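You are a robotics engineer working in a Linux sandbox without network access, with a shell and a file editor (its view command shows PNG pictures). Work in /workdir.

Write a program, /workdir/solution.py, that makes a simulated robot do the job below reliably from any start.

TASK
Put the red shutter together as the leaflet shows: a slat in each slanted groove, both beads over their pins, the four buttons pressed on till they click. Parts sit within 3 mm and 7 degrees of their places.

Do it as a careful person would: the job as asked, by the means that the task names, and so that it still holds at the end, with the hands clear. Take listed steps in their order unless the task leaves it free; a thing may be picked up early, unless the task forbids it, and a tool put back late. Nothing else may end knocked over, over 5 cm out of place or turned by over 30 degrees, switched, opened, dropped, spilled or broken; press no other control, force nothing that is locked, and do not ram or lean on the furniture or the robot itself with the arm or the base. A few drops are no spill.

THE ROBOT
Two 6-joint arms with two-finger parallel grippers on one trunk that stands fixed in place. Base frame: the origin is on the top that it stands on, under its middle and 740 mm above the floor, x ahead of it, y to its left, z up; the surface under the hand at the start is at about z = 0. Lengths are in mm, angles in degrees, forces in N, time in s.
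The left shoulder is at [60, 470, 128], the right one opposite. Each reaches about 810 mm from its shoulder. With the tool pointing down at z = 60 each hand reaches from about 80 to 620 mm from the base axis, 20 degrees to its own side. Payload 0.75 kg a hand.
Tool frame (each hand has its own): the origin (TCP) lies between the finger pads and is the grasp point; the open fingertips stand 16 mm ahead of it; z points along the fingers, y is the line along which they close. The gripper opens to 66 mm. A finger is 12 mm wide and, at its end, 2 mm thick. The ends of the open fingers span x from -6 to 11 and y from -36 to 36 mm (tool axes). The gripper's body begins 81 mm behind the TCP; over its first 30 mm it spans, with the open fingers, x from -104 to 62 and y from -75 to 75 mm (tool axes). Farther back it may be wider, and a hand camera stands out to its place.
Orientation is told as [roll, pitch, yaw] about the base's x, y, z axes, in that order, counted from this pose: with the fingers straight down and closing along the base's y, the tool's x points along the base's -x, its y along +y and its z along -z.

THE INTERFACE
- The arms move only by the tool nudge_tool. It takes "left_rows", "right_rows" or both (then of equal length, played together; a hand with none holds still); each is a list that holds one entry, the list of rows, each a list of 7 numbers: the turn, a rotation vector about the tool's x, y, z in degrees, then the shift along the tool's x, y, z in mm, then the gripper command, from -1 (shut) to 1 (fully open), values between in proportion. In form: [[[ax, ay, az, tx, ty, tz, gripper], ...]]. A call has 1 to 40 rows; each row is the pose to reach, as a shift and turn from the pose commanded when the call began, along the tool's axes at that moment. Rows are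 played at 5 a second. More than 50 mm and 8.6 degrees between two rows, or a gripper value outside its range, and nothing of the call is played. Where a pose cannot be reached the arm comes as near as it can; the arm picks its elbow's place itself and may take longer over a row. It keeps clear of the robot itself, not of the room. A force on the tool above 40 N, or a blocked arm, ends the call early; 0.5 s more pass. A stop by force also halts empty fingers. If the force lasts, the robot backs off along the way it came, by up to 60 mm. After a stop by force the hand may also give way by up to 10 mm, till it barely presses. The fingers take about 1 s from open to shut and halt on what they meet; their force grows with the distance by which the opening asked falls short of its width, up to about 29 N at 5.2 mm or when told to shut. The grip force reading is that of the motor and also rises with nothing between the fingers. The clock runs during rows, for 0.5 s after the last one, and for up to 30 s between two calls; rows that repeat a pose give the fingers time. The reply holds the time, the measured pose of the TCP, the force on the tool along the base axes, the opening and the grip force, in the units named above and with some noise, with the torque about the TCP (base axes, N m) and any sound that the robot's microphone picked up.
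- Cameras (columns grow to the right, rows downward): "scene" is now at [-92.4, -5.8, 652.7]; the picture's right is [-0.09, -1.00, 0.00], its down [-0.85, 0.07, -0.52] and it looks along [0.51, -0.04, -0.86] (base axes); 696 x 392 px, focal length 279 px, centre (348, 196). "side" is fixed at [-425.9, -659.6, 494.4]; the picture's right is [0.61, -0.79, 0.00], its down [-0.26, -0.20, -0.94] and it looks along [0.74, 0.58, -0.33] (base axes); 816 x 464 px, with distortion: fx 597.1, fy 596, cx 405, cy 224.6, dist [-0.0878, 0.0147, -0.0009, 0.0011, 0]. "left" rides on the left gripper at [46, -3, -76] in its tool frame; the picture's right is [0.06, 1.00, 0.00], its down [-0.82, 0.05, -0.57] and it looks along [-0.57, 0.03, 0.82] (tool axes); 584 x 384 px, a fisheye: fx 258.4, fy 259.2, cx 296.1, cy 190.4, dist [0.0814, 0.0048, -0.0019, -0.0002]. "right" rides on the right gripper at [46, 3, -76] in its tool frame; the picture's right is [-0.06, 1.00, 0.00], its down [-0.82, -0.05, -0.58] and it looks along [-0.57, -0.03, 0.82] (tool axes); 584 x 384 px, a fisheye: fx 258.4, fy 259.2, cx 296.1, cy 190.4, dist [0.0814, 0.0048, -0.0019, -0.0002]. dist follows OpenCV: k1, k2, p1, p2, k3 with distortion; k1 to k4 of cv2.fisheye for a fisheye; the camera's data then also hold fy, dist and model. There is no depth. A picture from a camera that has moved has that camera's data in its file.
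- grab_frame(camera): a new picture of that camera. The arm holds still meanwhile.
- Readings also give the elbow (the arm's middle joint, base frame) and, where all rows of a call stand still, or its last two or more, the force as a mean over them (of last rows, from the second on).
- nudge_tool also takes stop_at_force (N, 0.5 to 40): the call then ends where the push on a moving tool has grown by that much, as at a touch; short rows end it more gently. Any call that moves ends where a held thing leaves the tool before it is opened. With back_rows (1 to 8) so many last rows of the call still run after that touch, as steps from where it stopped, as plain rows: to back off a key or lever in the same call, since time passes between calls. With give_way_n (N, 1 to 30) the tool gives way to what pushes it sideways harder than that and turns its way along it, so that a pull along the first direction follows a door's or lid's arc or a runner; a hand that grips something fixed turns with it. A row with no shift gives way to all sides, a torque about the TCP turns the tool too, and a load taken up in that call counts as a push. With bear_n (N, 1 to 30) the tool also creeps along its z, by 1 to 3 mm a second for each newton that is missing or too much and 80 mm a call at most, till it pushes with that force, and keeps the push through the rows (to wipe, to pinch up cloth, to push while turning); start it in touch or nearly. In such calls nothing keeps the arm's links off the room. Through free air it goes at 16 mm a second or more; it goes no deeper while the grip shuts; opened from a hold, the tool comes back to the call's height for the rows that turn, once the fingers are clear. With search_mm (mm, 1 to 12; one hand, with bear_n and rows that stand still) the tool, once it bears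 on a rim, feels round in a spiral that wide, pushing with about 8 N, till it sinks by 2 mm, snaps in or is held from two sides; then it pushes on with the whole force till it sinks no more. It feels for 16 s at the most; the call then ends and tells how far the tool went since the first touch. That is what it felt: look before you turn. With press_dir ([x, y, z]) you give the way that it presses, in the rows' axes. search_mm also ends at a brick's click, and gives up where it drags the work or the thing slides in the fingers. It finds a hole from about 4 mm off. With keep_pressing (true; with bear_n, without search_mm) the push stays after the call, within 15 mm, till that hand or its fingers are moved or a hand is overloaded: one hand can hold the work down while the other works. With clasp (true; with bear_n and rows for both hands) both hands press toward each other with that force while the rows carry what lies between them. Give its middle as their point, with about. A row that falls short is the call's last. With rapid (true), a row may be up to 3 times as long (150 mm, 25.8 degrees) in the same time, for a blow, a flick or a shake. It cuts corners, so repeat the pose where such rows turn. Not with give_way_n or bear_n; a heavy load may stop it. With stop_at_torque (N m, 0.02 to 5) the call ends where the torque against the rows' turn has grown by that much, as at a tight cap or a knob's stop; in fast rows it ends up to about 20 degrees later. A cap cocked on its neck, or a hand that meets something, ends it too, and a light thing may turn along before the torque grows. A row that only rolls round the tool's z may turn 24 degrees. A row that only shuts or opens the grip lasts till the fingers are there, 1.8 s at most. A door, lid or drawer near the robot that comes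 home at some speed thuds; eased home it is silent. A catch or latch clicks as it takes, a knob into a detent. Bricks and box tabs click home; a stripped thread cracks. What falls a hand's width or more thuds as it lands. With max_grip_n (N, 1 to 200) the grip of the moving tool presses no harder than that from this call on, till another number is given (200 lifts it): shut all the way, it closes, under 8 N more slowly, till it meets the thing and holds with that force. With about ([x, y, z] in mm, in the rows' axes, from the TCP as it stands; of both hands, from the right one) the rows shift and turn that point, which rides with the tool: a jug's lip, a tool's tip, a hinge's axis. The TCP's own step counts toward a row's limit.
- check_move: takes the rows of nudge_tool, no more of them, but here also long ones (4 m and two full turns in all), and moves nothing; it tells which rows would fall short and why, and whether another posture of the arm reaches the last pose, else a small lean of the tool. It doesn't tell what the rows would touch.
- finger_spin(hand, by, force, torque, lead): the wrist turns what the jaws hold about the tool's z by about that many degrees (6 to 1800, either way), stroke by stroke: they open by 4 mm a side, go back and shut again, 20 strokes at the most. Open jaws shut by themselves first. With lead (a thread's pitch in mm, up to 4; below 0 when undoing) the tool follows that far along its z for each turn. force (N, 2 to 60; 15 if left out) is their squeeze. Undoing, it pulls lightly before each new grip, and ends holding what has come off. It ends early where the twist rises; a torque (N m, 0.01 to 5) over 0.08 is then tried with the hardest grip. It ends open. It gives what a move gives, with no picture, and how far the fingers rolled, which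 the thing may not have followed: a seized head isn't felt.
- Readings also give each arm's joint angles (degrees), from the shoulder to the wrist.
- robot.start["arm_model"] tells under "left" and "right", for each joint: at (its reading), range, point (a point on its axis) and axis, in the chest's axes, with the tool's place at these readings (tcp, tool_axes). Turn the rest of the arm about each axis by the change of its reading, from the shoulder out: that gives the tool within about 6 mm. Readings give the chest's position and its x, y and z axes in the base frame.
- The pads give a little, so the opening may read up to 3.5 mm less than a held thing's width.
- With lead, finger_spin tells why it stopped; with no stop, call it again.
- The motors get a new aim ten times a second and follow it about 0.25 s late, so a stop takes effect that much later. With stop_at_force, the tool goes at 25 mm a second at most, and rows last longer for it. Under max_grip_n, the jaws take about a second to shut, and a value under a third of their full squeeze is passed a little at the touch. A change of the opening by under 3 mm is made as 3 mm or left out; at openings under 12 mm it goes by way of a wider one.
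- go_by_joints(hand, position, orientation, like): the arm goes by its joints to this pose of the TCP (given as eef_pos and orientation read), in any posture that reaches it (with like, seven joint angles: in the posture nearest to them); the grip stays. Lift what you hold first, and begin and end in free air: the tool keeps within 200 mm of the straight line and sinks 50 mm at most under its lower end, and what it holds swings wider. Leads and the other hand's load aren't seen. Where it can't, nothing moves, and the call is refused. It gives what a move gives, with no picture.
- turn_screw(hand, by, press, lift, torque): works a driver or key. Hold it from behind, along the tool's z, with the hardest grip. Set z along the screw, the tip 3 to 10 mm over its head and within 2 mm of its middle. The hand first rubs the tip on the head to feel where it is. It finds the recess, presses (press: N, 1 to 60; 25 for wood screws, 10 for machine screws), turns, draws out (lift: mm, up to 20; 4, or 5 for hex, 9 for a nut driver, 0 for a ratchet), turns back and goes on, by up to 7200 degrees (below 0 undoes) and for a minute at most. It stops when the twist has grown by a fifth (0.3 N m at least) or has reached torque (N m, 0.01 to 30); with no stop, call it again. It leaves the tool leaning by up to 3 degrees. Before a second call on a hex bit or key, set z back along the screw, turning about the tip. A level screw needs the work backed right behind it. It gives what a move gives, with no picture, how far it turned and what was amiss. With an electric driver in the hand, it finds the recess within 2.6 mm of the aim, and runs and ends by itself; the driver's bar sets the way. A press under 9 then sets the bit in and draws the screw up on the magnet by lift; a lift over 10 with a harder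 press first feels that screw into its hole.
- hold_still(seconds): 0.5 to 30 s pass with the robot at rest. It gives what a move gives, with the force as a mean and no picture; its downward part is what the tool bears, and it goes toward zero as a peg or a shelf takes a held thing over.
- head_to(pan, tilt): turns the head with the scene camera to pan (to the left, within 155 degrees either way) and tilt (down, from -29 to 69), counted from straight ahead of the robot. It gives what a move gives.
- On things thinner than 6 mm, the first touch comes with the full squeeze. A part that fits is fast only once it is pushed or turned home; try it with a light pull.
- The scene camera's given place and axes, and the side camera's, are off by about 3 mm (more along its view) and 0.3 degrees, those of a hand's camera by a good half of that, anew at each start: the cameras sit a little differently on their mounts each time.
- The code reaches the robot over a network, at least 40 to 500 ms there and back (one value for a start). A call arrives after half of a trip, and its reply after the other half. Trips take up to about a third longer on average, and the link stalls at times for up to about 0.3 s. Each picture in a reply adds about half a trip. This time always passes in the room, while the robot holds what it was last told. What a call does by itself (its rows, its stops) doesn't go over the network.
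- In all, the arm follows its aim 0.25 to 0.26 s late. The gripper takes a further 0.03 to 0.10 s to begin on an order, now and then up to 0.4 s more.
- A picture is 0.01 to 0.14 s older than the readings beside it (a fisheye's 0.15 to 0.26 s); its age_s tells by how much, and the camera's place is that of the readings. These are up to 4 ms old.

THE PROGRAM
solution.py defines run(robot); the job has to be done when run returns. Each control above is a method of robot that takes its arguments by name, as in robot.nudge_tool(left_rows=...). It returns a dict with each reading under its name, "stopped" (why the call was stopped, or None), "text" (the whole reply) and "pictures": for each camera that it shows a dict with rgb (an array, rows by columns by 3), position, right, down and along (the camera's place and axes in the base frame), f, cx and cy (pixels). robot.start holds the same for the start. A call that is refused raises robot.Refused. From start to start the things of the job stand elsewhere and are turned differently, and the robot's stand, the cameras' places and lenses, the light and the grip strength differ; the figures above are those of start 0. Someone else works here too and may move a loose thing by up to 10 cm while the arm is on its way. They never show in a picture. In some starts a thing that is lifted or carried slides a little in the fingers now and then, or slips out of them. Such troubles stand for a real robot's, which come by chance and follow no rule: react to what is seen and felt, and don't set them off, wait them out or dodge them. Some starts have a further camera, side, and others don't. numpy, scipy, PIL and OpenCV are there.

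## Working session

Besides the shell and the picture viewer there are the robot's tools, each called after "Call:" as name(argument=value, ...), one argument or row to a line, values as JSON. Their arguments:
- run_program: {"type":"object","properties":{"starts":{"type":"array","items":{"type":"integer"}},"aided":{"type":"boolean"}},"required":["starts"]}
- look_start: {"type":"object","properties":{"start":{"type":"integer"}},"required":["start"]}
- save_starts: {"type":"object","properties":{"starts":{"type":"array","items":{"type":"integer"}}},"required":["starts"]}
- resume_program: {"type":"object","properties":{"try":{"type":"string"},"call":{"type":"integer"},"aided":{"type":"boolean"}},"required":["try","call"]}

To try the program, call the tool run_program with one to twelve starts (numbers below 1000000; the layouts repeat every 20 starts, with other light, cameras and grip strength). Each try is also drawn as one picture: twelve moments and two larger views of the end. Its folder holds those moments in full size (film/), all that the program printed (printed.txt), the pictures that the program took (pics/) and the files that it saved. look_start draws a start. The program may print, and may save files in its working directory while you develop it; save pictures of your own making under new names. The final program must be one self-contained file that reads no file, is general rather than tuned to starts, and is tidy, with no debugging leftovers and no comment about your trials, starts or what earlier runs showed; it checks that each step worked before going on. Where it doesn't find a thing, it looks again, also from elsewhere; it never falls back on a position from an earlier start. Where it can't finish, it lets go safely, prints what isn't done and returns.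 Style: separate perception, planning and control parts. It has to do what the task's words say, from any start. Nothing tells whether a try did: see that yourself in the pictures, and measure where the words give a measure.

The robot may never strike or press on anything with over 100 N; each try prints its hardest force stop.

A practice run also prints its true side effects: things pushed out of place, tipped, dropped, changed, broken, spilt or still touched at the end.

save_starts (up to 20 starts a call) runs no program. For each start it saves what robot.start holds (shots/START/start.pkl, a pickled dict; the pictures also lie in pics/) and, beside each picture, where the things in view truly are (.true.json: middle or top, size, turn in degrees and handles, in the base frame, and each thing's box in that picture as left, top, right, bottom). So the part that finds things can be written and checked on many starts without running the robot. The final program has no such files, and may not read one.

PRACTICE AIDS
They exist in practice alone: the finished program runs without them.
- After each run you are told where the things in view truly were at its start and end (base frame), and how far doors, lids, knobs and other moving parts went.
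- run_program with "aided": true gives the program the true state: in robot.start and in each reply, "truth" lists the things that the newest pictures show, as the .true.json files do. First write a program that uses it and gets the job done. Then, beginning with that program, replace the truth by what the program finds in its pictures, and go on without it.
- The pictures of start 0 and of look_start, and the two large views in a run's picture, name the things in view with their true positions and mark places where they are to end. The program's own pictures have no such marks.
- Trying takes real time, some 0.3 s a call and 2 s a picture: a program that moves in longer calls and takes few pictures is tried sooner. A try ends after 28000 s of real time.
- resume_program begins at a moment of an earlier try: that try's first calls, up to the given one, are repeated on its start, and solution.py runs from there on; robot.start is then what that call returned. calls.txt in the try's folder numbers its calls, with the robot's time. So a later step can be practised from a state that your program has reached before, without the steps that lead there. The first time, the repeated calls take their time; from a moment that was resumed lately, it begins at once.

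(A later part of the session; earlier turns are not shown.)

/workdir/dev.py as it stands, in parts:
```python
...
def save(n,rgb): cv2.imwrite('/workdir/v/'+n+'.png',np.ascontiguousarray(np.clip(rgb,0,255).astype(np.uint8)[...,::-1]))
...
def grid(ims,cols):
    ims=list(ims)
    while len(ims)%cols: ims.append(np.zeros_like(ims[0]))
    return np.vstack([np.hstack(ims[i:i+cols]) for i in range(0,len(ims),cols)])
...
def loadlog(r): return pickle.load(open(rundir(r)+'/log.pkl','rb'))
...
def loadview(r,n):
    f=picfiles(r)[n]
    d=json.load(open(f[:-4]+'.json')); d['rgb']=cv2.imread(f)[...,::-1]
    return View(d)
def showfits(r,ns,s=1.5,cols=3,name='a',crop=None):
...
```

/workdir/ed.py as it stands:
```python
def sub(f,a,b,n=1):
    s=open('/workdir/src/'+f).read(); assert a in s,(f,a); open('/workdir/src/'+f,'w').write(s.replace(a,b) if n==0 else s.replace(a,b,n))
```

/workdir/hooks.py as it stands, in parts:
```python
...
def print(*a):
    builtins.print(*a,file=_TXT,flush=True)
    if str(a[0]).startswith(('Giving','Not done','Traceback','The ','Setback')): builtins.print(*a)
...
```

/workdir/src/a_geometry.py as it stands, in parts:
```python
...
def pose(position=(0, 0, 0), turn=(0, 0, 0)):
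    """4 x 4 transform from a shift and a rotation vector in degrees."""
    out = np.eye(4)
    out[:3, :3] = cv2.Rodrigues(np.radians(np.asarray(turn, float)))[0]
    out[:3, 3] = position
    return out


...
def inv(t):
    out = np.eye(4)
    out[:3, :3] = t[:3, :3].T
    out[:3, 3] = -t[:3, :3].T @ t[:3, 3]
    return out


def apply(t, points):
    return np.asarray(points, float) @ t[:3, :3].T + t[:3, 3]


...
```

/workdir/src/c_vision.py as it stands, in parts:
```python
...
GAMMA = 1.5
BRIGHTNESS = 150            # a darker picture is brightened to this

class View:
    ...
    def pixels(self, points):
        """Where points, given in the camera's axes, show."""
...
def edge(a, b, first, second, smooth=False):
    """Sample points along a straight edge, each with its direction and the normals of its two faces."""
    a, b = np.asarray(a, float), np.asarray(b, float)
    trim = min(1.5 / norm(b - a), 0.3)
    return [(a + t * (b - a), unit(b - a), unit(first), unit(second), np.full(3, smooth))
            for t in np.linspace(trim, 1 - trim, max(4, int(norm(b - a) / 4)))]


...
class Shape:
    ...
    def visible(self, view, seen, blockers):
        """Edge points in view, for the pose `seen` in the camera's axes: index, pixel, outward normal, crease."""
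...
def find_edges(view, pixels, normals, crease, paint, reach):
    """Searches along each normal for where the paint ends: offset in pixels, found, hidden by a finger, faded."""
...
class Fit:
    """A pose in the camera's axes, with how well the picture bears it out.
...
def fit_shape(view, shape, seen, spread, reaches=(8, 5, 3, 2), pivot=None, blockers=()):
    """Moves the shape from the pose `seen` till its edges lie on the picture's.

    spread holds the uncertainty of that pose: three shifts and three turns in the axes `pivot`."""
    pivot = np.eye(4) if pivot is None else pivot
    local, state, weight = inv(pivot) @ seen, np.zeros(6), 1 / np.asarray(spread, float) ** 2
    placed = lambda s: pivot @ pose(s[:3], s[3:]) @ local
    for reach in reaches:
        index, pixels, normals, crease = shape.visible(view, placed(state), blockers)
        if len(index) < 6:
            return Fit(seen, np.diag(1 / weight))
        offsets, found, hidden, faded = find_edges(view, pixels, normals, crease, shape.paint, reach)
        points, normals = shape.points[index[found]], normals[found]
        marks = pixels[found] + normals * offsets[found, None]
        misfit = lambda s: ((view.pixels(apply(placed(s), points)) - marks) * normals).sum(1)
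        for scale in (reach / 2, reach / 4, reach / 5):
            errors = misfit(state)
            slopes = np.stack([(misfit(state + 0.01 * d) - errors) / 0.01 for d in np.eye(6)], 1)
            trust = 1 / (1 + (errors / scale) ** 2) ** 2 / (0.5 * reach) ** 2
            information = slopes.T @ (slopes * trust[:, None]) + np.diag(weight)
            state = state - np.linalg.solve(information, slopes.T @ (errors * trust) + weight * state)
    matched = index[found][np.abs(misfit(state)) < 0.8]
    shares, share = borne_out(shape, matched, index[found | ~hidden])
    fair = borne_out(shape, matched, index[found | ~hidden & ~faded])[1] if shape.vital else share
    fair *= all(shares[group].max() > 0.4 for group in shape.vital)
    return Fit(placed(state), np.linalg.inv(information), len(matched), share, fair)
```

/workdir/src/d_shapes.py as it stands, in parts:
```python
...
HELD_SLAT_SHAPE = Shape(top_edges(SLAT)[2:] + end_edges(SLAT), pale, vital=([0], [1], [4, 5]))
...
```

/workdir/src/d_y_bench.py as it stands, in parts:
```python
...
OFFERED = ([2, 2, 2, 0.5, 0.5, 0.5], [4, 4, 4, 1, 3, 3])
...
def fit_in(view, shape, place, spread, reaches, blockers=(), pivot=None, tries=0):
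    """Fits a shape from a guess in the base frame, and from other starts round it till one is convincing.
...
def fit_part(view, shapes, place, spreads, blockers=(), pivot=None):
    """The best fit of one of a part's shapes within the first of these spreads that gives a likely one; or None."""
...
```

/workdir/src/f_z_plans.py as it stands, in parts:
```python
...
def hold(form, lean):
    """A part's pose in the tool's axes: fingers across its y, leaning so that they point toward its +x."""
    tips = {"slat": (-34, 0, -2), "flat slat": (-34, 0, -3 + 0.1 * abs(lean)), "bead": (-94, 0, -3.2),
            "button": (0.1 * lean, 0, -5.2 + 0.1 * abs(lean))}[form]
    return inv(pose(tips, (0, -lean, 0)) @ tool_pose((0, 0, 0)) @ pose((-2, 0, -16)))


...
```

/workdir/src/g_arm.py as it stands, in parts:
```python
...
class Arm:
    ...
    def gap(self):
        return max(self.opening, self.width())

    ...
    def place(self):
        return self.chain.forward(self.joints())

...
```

```bash
cd /workdir && cut -c1-150 runs/027_start37/log.txt | grep -v "above\|  last"
```

```text
DROP ('slat', 0)
Setback: a slat is not in the fingers.
c4 p0 look slat flat slat [ 289. -500.    0.] lacking 0
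c4 p0 TAKE flat slat [ 304. -480.    3.] -> [   0. -108.   32.] right 0 t=136
c9 p1  PASS
   p2 offered [-1.4  0.7 -0.8 -0.  -0.  -0.1] 68/0.86
c17 p2  PASS
   p3 offered [-5.3  0.5  1.5 -0.  -0.2 -0.4] 79/0.86/0.97
   stand d 2.5 calls 3 F [-8.2, -7.3, 13.9]
   p4 held d [-6.5  0.2  0.5 -0.3  0.6  0.3] 63/0.90 
   p5 stage [ 0.2 -0.7 30.7 -0.2  0.2  0.1] F [-0.1, -1.1, 2.9] d [-0.4 -0.1  0.1 -0.   0.1 -0.2] 65/0.93 
   p6 stage [ 1.4 -0.5 18.2 -0.2  0.1  0.1] F [1.0, 0.2, 4.1] d [-1.  -0.   0.2 -0.   0.2 -0. ] 62/0.82 
   p7 seated -1.5 480/0.94 71/0.98
c41 p7 TAKE slat [ 429. -431.   24.] -> [  0. -76.  32.] right 0 t=254
DROP ('slat', 1)
Setback: a slat is not in the fingers.
c50 p9 look slat flat slat [ 442. -414.    0.] lacking 0
c50 p9 TAKE slat [ 468. -376.   24.] -> [  0. -76.  32.] right 0 t=270
   stand d -1.2 calls 3 F [-6.6, -5.7, 5.8]
   p11 held d [ 0.8 -0.   0.4 -0.   0.5  0. ] 56/0.83/0.84 
   p12 stage [-0.  -0.2 31.3 -0.1  0.2  0.1] F [1.5, -1.1, 2.0] d [-0.  -0.   0.1 -0.   0.1  0.1] 64/0.89 
   p13 stage [-0.5 -0.2 18.5 -0.1  0.1  0. ] F [0.7, 0.2, 3.5] d [-0.  0.  0. -0.  0. -0.] 62/0.89 
   p14 seated -0.3 459/0.96 77/0.97
c70 p14 TAKE slat [ 451. -401.   24.] -> [  0. -43.  32.] right 0 t=326
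DROP ('slat', 2)
Setback: a slat is not in the fingers.
c79 p16 look slat flat slat [ 392. -246.    0.] lacking 0
c79 p16 TAKE flat slat [ 378. -245.   54.] -> [  0. -43.  32.] right 0 t=349
c84 p17  PASS
   p18 offered [-1.6  2.2 -0.9 -0.   0.1 -0.3] 64/0.83/0.89
c92 p18  PASS
   p19 offered [-5.3 -0.3  1.   0.  -0.  -0.3] 78/0.85/0.91
   stand d -11.4 calls 5 F [-1.2, -1.2, 5.3]
   p20 held d [0. 0. 0. 0. 0. 0.] 47/0.75/0.00 48/0.76/0.00 NOFIT
   p21 stage [ 5.1 -0.4 30.6 -0.3  0.4  0.6] F [-0.6, -1.2, 4.2] d [-5.1  0.   0.7  0.2  0.4 -0.5] 51/0.62/0.78 
   p22 stage [ 2.8  0.5 22.4 -0.  -2.5  0.3] F [2.7, 0.6, 5.2] d [ 0.2  0.1 -2.4  0.2 -2.3 -0.1] 43/0.55/0.00 49/0.61/0.77 
   MISS
Setback: a slat missed its seat.
   stand d 3.6 calls 2 F [-1.9, -3.7, 4.8]
   p23 held d [-0.8 -0.3 -0.4 -0.1 -0.5  0.2] 50/0.77/0.81 
   p24 stage [ 1.   1.3 32.6  0.7 -1.   0.4] F [-4.7, -5.2, 2.5] d [ 0.9  0.6  0.3 -0.5 -0.6 -0.2] 54/0.64/0.80 
   p25 stage [ 1.8  1.2 19.2  0.4 -0.3  0.4] F [-6.6, -5.7, 1.8] d [0. 0. 0. 0. 0. 0.] 44/0.53/0.00 52/0.55/0.69 NOFIT
   MISS
Setback: a slat missed its seat.
   stand d -12.1 calls 5 F [-3.2, -4.7, 2.7]
   p26 held d [ 0.4 -0.4  0.7 -0.   1.   0.2] 49/0.59/0.00 52/0.62/0.83 
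   p27 stage [ 0.9 -0.3 31.1 -0.1 -0.1  0.1] F [-4.6, -4.0, 2.2] d [0. 0. 0. 0. 0. 0.] 46/0.57/0.00 47/0.59/0.00 NOFIT
   MISS
Setback: a slat missed its seat.
c138 p27  PASS
   p28 offered [-2.2 -0.1  1.1 -1.1 -1.8  0.8] 59/0.62/0.79
c146 p28  PASS
   p29 offered [-2.2 -0.   2.5  0.1 -0.3 -0.2] 68/0.86/0.87
   stand d -12.2 calls 5 F [1.2, -3.1, 3.3]
   p30 held d [0. 0. 0. 0. 0. 0.] 43/0.54/0.00 39/0.51/0.00 NOFIT
   p31 stage [ 0.2 -0.4 31.9 -0.2  0.   0.1] F [-5.4, -4.9, 2.6] d [0. 0. 0. 0. 0. 0.] 34/0.42/0.00 35/0.40/0.00 NOFIT
   MISS
Setback: a slat missed its seat.
  [171] nudge_tool stopped in row 7 (right hand): the held thing left the tool; the commanded pose is now the measured one 
Setback: a slat is not in the fingers.
c174 p32 look slat flat slat [ 389. -162.    0.] lacking 1
c178 p34 look slat [-129. -548.   24.] lacking 1
c180 p35 look slat [ 421. -407.   24.] lacking 1
c182 p36 look slat [-129. -383.   24.] lacking 1
c185 p37 look slat [ 20. 587.  24.] lacking 1
c187 p38 look slat [-36. 578.  24.] lacking 1
c189 p39 look slat [-104.  584.   24.] lacking 1
c192 p40 look slat [ -71. -569.   24.] lacking 1
c195 p41 look slat [215. 585.  24.] lacking 1
c198 p42 look flat slat [ 416. -118.    4.] lacking 0
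c198 p42 TAKE flat slat [ 406. -127.   35.] -> [  0. -43.  32.] left 20 t=838
c204 p43  PASS
   p44 offered [ 3.8 -3.9  0.4 -2.   2.3 -0.9] 44/0.63/0.00 50/0.72/0.77
   stand d -0.9 calls 3 F [-7.4, -7.6, 6.1]
   p45 held d [ 2.3 -0.   0.2  0.   0.3  0.2] 64/0.89/0.94 
   p46 stage [-0.3  1.4 32.7  0.6 -1.6  0.2] F [-6.3, -5.5, 2.8] d [-0.1  0.4 -0.6 -0.4 -1.6  0.3] 50/0.78/0.80 
   p47 stage [-0.4  0.3 18.   0.1 -0.   0.2] F [-6.4, -4.2, -0.3] d [-0.  -0.3 -0.   0.  -0.  -0.2] 64/0.92 
   p48 seated -0.7 435/0.94 75/0.98
c228 p48 TAKE slat [461. 346.  24.] -> [  0. -10.  32.] left 0 t=911
c234 p49  PASS
   p50 offered [ 1.2 -0.7 -0.7  0.   0.1 -0.3] 83/0.98/0.98
   stand d -2.5 calls 4 F [-5.5, -7.8, 10.5]
   p51 held d [ 2.9 -0.   0.2 -0.   0.3  0.1] 49/0.77/0.80 
   p52 stage [ 0.6  0.2 30.3 -0.1  0.2  0.1] F [-6.1, -5.2, 1.1] d [ 0.1  0.   0.1 -0.   0.1 -0.1] 59/0.84 
   p53 stage [ 0.3  0.2 17.6  0.   0.1  0.1] F [-1.5, -2.4, 2.8] d [-0.  0.  0. -0.  0. -0.] 60/0.89/0.90 
   p54 seated -1.1 412/0.93 71/0.95
c258 p54 TAKE slat [468. 312.  24.] -> [ 0. 23. 32.] left 0 t=981
DROP ('slat', 4)
Setback: a slat is not in the fingers.
c268 p56 look slat flat slat [462. 341.   0.] lacking 0
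c268 p56 TAKE slat [474. 278.  24.] -> [ 0. 23. 32.] left 0 t=1003
c273 p57  PASS
   p58 offered [-0.8 -0.3  0.6  0.   0.  -0.3] 86/1.00
   stand d -1.0 calls 3 F [-5.7, -8.3, 8.6]
   p59 held d [ 0.4 -0.1  0.1 -0.   0.1  0.1] 59/0.85/0.86 
   p60 stage [ 0.7  0.4 30.9 -0.1 -0.   0.1] F [-5.9, -5.7, 1.4] d [-0.   0.1 -0.1  0.  -0.1 -0. ] 65/0.90 
   p61 stage [ 0.8 -0.  17.7 -0.1  0.  -0. ] F [-4.2, -5.0, 2.3] d [ 0.  -0.   0.1  0.   0.1  0. ] 61/0.89 
   p62 seated -1.0 373/0.93 73/0.97
c295 p62 TAKE slat [487. 213.  24.] -> [ 0. 56. 32.] left 0 t=1088
DROP ('slat', 5)
Setback: a slat is not in the fingers.
c305 p64 look slat flat slat [259. 299.   0.] lacking 0
c305 p64 TAKE flat slat [249. 315.   3.] -> [ 0. 56. 32.] left 0 t=1112
c310 p65  PASS
   p66 offered [ 1.6  0.1 -0.4 -0.  -0.   0.2] 63/0.82
   stand d -1.3 calls 4 F [-6.0, -8.4, 7.2]
   p67 held d [ 0.8 -0.   0.3 -0.   0.4  0.1] 57/0.84/0.88 
   p68 stage [ 0.4 -0.3 30.8 -0.1 -0.1 -0.1] F [-5.2, -6.3, 1.3] d [ 0.1 -0.   0.1 -0.   0.2 -0. ] 60/0.86 
   p69 stage [ 0.7 -0.4 17.7 -0.2 -0.1  0.1] F [-5.3, -6.9, 0.4] d [-0.   0.1 -0.  -0.  -0.  -0.1] 64/0.92 
   p70 seated 0.1 331/0.90 75/0.97
Giving up: test over.
Not done: 3 of 9 slats are not in place.
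Not done: 2 of 2 beads are not in place.
Not done: 4 of 4 buttons are not in place.
END real 1117 cpu 348
```

View /workdir/runs/027_start37/film.png

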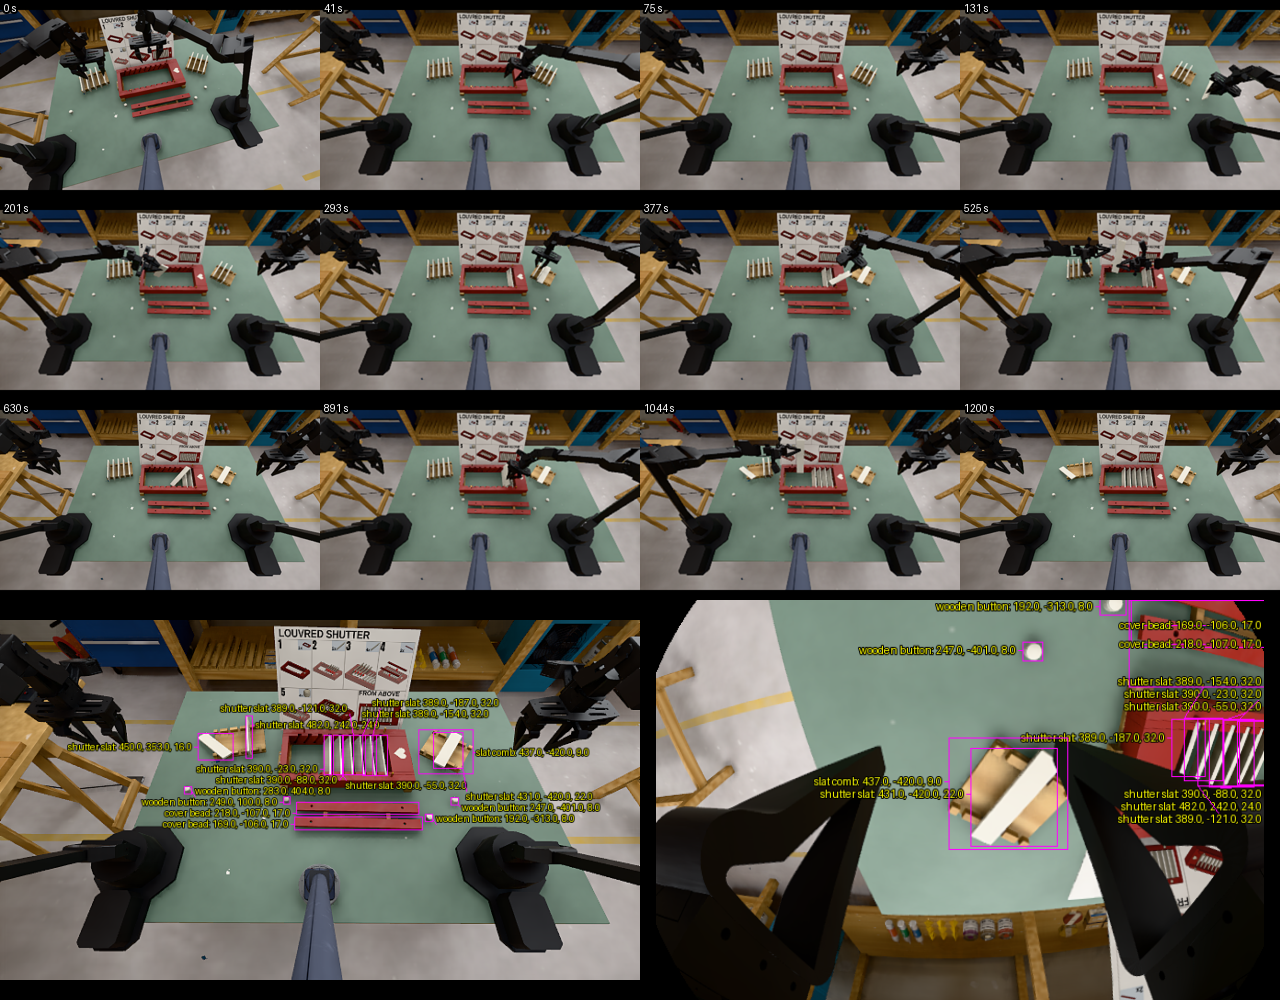

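```bash
cd /workdir && python3 -c "
from dev import *
showfits('027_start37',[2,3,4,19,20,21,26,29,30],0.95,3)
"
```

```text
(no output)
```

View /workdir/v/a.png

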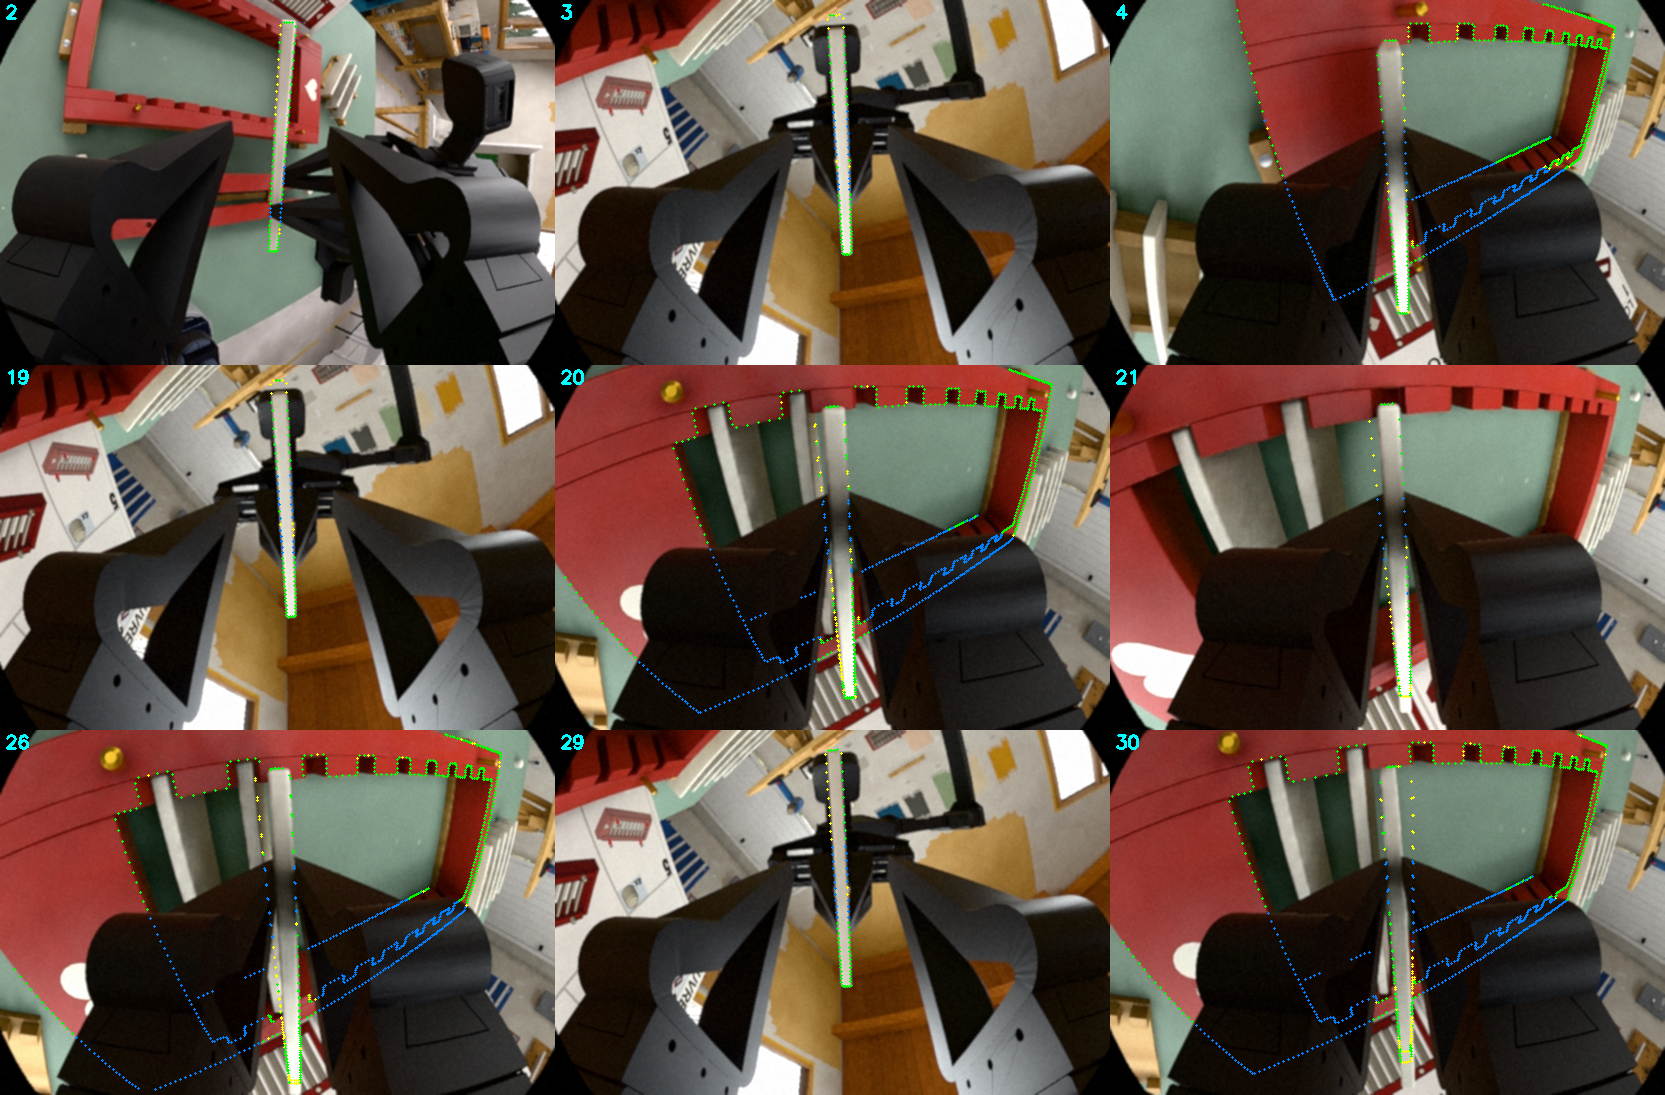

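```bash
cd /workdir && cat > t50.py <<'E'
from t44 import *
r='027_start37'; L=loadlog(r); S=HELD_SLAT_SHAPE; ims=[]
for n in (3,19):
    l=[l for l in L if l[0]=='fit' and l[1]==n][0]; v=loadview(r,n); v.place=l[12]; v.finger_line=np.inf
    for seen in (inv(v.place)@l[-1],l[9]):
        for reach in (14,2):
            idx,px,nr,cr=S.visible(v,seen,[]); off,found,hid,fad=find_edges(v,px,nr,cr,pale,reach)
            for e in range(2,6):
                m=S.edge[idx]==e
                if m.any(): print(n,reach,e,px[m][0].round(),found[m],off[m].round(1))
    f=fit_shape(v,S,inv(v.place)@l[-1],OFFERED[0],(14,10,7,5,3,2),inv(v.place)@l[-1]); print('plain',f.count,f.share,f.fair,gap(l[-1],v.place@f.seen))
for n in (4,11,20,21,22,23,24,25,26,27,30,31):
    l=[l for l in L if l[0]=='fit' and l[1]==n and l[3]=='HELD_SLAT_SHAPE'][0]; v=loadview(r,n); v.place=l[12]; tool=v.place@l[7]
    best=None
    for z in (-8,-4,0,4,8,12):
        for p in (-12,-8,-4,0,4,8):
            g=tool@pose((-3,0,z))@pose((2,0,10),(0,p,0))@pose((-2,0,-10))@hold('slat',0)
            f=fit_in(v,S,g,[3,1,3,.2,3,.5],(10,7,5,3,2),pivot=tool@pose((2,0,10)))
            if best is None or f.share*f.count>best.share*best.count: best=f
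    h=inv(tool)@best.place; d=inv(hold('slat',0))@h; m=inv(hold('slat',0))@inv(tool)@l[-1]
    print(n,best.count,round(best.share,2),'ends z',[round(apply(d,(e*79,0,0))[2],1) for e in(-1,1)],'x',d[0,3].round(1),'| model',[round(apply(m,(e*79,0,0))[2],1) for e in(-1,1)],m[0,3].round(1))
E
python3 t50.py
```

```text
3 14 2 [304. 270.] [ True  True  True  True] [-2.4 -2.4 -2.4 -2.2]
3 14 5 [290.  28.] [ True  True  True  True] [-2.  -2.2 -2.  -1.2]
3 2 2 [304. 270.] [False False False False] [-1.8 -1.8 -1.8 -1.8]
3 2 5 [290.  28.] [False False False  True] [-1.8 -1.8 -1.8 -1.2]
3 14 2 [304. 267.] [ True  True  True  True] [0.2 0.3 0.3 0.3]
3 14 4 [290.  16.] [ True  True  True  True] [-2.   2.1  3.1  7. ]
3 2 2 [304. 267.] [ True  True  True  True] [0.2 0.3 0.3 0.3]
3 2 4 [290.  16.] [ True  True False False] [ 0.4  0.  -1.8 -1.7]
plain 79 0.7769230769230769 0.7769230769230769 [ 0.01 -0.03  0.94  0.02  0.4  -0.02]
19 14 2 [305. 268.] [ True  True  True  True] [-3.3 -3.2 -3.1 -3.3]
19 14 5 [290.  28.] [ True  True  True  True] [-0.1 -0.1 -3.2 -0.4]
19 2 2 [305. 268.] [False False False False] [-1.8 -1.8 -1.8 -1.8]
19 2 5 [290.  28.] [ True  True  True  True] [-0.1 -0.1 -0.2 -0.4]
19 14 2 [304. 265.] [ True  True  True  True] [0.1 0.2 0.2 0.1]
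19 14 4 [288.  16.] [ True  True  True  True] [-3.4 -2.1 -0.1  3.4]
19 2 2 [304. 265.] [ True  True  True  True] [0.1 0.2 0.2 0.1]
19 2 4 [288.  16.] [False  True  True False] [-1.8  0.1 -0.1 -1.2]
plain 78 0.7692307692307693 0.7765182186234818 [ 0.31 -0.43 -0.09  0.    0.33  0.  ]
4 66 0.92 ends z [np.float64(-8.3), np.float64(-3.5)] x 6.1 | model [np.float64(-2.5), np.float64(-2.5)] -0.0
11 63 0.77 ends z [np.float64(-10.3), np.float64(-0.4)] x 2.4 | model [np.float64(1.7), np.float64(1.7)] -0.1
20 56 0.79 ends z [np.float64(-5.2), np.float64(11.3)] x 6.2 | model [np.float64(11.4), np.float64(11.4)] 0.0
21 60 0.8 ends z [np.float64(-4.4), np.float64(22.2)] x 5.8 | model [np.float64(11.4), np.float64(11.4)] 0.0
22 47 0.58 ends z [np.float64(-6.4), np.float64(31.3)] x 4.4 | model [np.float64(11.3), np.float64(10.0)] 5.1
23 59 0.69 ends z [np.float64(-21.2), np.float64(16.3)] x 4.2 | model [np.float64(6.9), np.float64(12.0)] 5.1
24 59 0.7 ends z [np.float64(-1.1), np.float64(11.9)] x 5.4 | model [np.float64(6.6), np.float64(13.1)] 5.8
25 54 0.58 ends z [np.float64(0.3), np.float64(20.9)] x 5.4 | model [np.float64(5.6), np.float64(13.5)] 4.9
26 57 0.63 ends z [np.float64(-3.3), np.float64(24.7)] x 5.7 | model [np.float64(17.7), np.float64(25.7)] 4.3
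27 47 0.55 ends z [np.float64(5.1), np.float64(19.8)] x 5.3 | model [np.float64(18.3), np.float64(23.6)] 3.9
30 44 0.68 ends z [np.float64(-1.4), np.float64(29.2)] x 5.4 | model [np.float64(12.2), np.float64(12.2)] 0.0
31 28 0.31 ends z [np.float64(11.8), np.float64(0.1)] x 2.6 | model [np.float64(12.2), np.float64(12.2)] 0.0
```

```bash
cd /workdir && cp -r src bak/src_027 && python3 - <<'E'
from ed import sub
sub('c_vision.py','''    local, state, weight = inv(pivot) @ seen, np.zeros(6), 1 / np.asarray(spread, float) ** 2
    placed = lambda s: pivot @ pose(s[:3], s[3:]) @ local
''','''    local, state, weight = inv(pivot) @ seen, np.zeros(7), 1 / np.r_[spread, BLOOM] ** 2
    placed = lambda s: pivot @ pose(s[:3], s[3:6]) @ local
''')
sub('c_vision.py','return Fit(seen, np.diag(1 / weight))','return Fit(seen, np.diag(spread) ** 2)')
sub('c_vision.py','- marks) * normals).sum(1)\n','- marks) * normals).sum(1) + s[6]\n')
sub('c_vision.py','for d in np.eye(6)], 1)\n            trust','for d in np.eye(7)], 1)\n            trust')
sub('c_vision.py','np.linalg.inv(information), len(matched)','np.linalg.inv(information)[:6, :6], len(matched)')
sub('c_vision.py','''BRIGHTNESS = 150 ''','''BLOOM = 0.4                 # by about so many pixels blur makes a thing look larger or smaller all round
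BRIGHTNESS = 150 ''')
E
cat > t51.py <<'E'
# offered fits
from dev import *
import dev
from multiprocessing import Pool
def job(r):
    L=loadlog(r); out=[]; done=set()
    for l in L:
        if l[0]=='fit' and l[3]=='HELD_SLAT_SHAPE' and list(l[5])[:3]==[2,2,2] and l[1] not in done:
            done.add(l[1]); v=loadview(r,l[1]); v.place=l[12]; v.finger_line=np.inf; row=[]
            for b in (1e-3,.4):
                dev.BLOOM=b; f=fit_part(v,[HELD_SLAT_SHAPE],l[-1],OFFERED)
                row+=[*(inv(l[-1])@f.place)[:3,3],f.share] if f else [np.nan]*4
            out.append((r,l[1],np.array(row)))
    return out
R=sum(Pool(2).map(job,[os.path.basename(d) for p in sys.argv[1:] for d in sorted(glob.glob('runs/%s*'%p))]),[])
A=np.array([r[2] for r in R]); print(len(A),np.nanmean(A,0),np.nanstd(A,0))
for r in R:
    if not np.abs(r[2]).max()<2: print(*r)
E
python3 t51.py 026 027; python3 t49.py 026 027
```

```text
29 [-0.39 -0.11 -0.03  0.92 -0.39 -0.14 -0.27  0.94] [1.84 0.97 0.84 0.09 1.76 0.98 0.97 0.09]
026_start25 57 [ 2.56  0.46 -1.85  0.93  2.59  0.32 -1.46  0.98]
027_start37 3 [-5.32  0.5   1.47  0.86 -5.36  0.5   1.68  0.86]
027_start37 18 [-1.57  2.21 -0.85  0.83 -1.61  2.23 -0.64  0.82]
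027_start37 19 [-5.28 -0.27  1.    0.85 -5.27 -0.27  0.92  0.85]
027_start37 28 [-2.17 -0.14  1.09  0.62 -2.68 -0.27  1.44  0.68]
027_start37 29 [-2.21 -0.03  2.45  0.86 -2.24 -0.05  2.52  0.87]
027_start37 44 [ 3.84 -3.95  0.44  0.72  2.8  -3.95 -1.03  0.72]
seated 42 [] [0.82 0.84 0.94]
slat 139 nofit [('37', 27, np.float64(0.59)), ('37', 30, np.float64(0.51)), ('37', 31, np.float64(0.4))]
 fair [0.7  0.81 0.91] diff sd [1.1  0.06 0.4  0.12 0.55 0.04] [ 0.12  0.02 -0.    0.01 -0.01 -0.  ]
    ('026_start25', 27) [ 3.7  0.1 -0.8  0.2  0.7 -0. ] [ 0.95  0.81 69.   52.  ]
    ('026_start25', 29) [-1.3 -0.3 -3.5 -0.   4.9 -0.2] [ 0.7   0.65 47.   49.  ]
    ('026_start29', 98) [10.8  0.  -0.4 -0.  -0.1 -0. ] [ 0.83  0.77 53.   53.  ]
    ('026_start29', 103) [ 0.4  0.1  1.3 -0.  -1.3  0.1] [ 0.91  0.68 55.   58.  ]
    ('026_start29', 110) [ 4.   0.  -0.9  0.2  0.7 -0. ] [ 0.9   0.82 59.   51.  ]
    ('027_start37', 4) [ 3.9 -0.1  0.6 -0.3 -0.7  0.1] [ 0.93  0.9  64.   63.  ]
    ('027_start37', 26) [ 1.  -0.1 -1.1  0.   3.4 -0. ] [ 0.86  0.62 55.   52.  ]
button 32 nofit [('33', 91, np.float64(0.66)), ('33', 94, np.float64(0.7))]
 fair [0.72 0.77 0.89] diff sd [0.08 0.27 0.15 0.07 0.53 0.09] [ 0.02  0.01 -0.02  0.03  0.17 -0.03]
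    ('026_start25', 89) [-0.1  1.2 -0.2  0.1 -0.1 -0. ] [ 0.89  0.5  31.    4.  ]
```

```bash
cd /workdir && cat > t52.py <<'E'
from t44 import *
r='027_start37'; L=loadlog(r); S=HELD_SLAT_SHAPE; ims=[]
def ends(v,seen,sc=6):
    idx,px,nr,cr=S.visible(v,seen,[]); off,found,hid,fad=find_edges(v,px,nr,cr,pale,2)
    print('   ',[(e,int((S.edge[idx]==e).sum()),int((found&(abs(off)<.8))[S.edge[idx]==e].sum()),np.median(off[(S.edge[idx]==e)&found]).round(2)) for e in range(6) if ((S.edge[idx]==e)&found).any()])
    for end in (-1,1):
        c=v.pixels((seen@pose((end*79,0,18)))[:3,3]); M=np.array([[sc,0,125-sc*c[0]],[0,sc,125-sc*c[1]]])
        im=cv2.warpAffine(v.rgb,M,(250,250),flags=cv2.INTER_CUBIC).clip(0,255).astype(np.uint8)
        for p,o,f,h in zip(px,off,found,hid):
            cv2.circle(im,tuple(np.round(M@np.r_[p,1]).astype(int)),2,(0,255,0) if f and abs(o)<.8 else ((0,128,255) if h else (255,255,0)),-1)
        ims.append(im)
for n in (3,19,4):
    l=[l for l in L if l[0]=='fit' and l[1]==n and l[3]=='HELD_SLAT_SHAPE'][0]; v=loadview(r,n); v.place=l[12]
    if n!=4: v.finger_line=np.inf
    g=inv(v.place)@l[-1]; ends(v,g)
    f=fit_shape(v,S,g,l[5],(14,10,7,5,3,2),l[7]); print('plain',f.count,f.share,f.fair,gap(np.eye(4),inv(g)@f.seen)); ends(v,f.seen)
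    f=fit_in(v,S,l[-1],l[5],(14,10,7,5,3,2),(),v.place@l[7],24); print('multi',f.count,f.share,f.fair,gap(np.eye(4),inv(g)@f.seen)); ends(v,f.seen)
save('a',grid(ims,6))
E
python3 t52.py | sed 's/np.float64//g'
```

```text
    [(0, 39, 18, (0.53)), (1, 39, 21, (-0.53)), (5, 4, 0, (-1.23))]
plain 79 0.7769230769230769 0.7769230769230769 [ 0.85  0.45 -0.01 -0.01 -0.03 -0.4 ]
    [(0, 39, 38, (0.02)), (1, 39, 37, (0.04)), (5, 4, 4, (-0.3))]
multi 79 0.8615384615384615 0.9736842105263158 [-5.36  0.5   1.68 -0.01 -0.16 -0.39]
    [(0, 39, 37, (-0.1)), (1, 39, 36, (-0.08)), (2, 4, 4, (-0.01)), (4, 4, 2, (0.03))]
    [(0, 39, 27, (-0.38)), (1, 39, 22, (0.61)), (5, 4, 4, (-0.14))]
plain 78 0.7692307692307693 0.7765182186234818 [ 0.1  -0.31  0.1   0.01 -0.   -0.32]
    [(0, 39, 36, (0.07)), (1, 39, 38, (0.05)), (5, 4, 4, (0.04))]
multi 78 0.8538461538461538 0.9141043877885983 [-5.27 -0.27  0.92  0.01 -0.05 -0.32]
    [(0, 39, 35, (0.02)), (1, 39, 37, (0.02)), (2, 4, 4, (0.15)), (4, 4, 2, (0.06))]
    [(0, 39, 28, (0.22)), (1, 39, 11, (-0.84))]
plain 59 0.5205882352941177 0.0 [ 0.05  0.29 -0.02  0.   -0.   -0.09]
    [(0, 39, 30, (-0.33)), (1, 39, 26, (-0.41))]
multi 64 0.8272727272727274 0.928030303030303 [10.42  0.26  0.01  0.   -0.03 -0.07]
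    [(0, 39, 28, (-0.29)), (1, 39, 23, (-0.38)), (2, 4, 2, (-0.11)), (5, 4, 4, (-0.22))]
```

View /workdir/v/a.png

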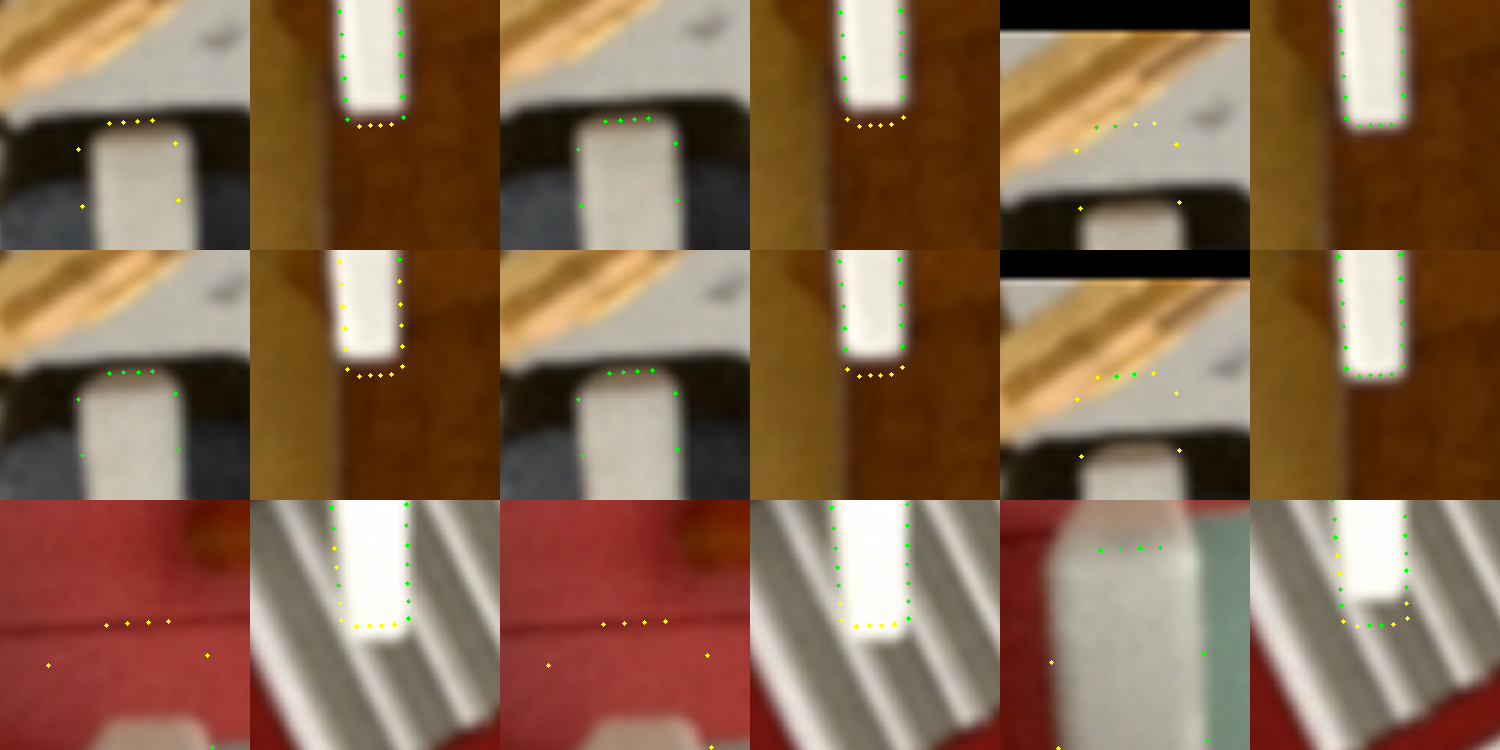

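```bash
cd /workdir && ls && wc -l src/*.py
```

```text
bak
base_dev.py
dev.py
dry.py
e1.py
e2.py
e3.py
e4.py
ed.py
exp1.py
exp10.py
exp11.py
exp12.py
exp13.py
exp14.py
exp15.py
exp15a.py
exp2.py
exp3.py
exp4.py
exp5.py
exp6.py
exp7.py
exp8.py
exp9.py
geo.py
hooks.py
kin1.py
meas1.py
meas2.py
mk.sh
mkres.py
off.py
pics
plot.py
replay.py
res.py
runs
sheet.py
shots
smoke.py
solution.py
src
start0
t1.py
t10.py
t11.py
t12.py
t13.py
t14.py
t15.py
t16.py
t17.py
t18.py
t19.py
t2.py
t20.py
t21.py
t22.py
t23.py
t24.py
t25.py
t26.py
t27.py
t28.py
t29.py
t3.py
t30.py
t31.py
t32.py
t33.py
t34.py
t35.py
t36.py
t37.py
t38.py
t4.py
t40.py
t41.py
t42.py
t43.py
t44.py
t45.py
t46.py
t47.py
t48.py
t49.py
t5.py
t50.py
t51.py
t52.py
t6.py
t7.py
t8.py
t9.py
truth.py
v
    9 src/00_head.py
  126 src/a_geometry.py
   40 src/b_parts.py
  202 src/c_vision.py
   48 src/d_shapes.py
   94 src/d_x_search.py
  203 src/d_y_bench.py
  148 src/e_kinematics.py
  137 src/f_planning.py
  185 src/f_z_plans.py
  168 src/g_arm.py
  379 src/h_job.py
 1739 total
```

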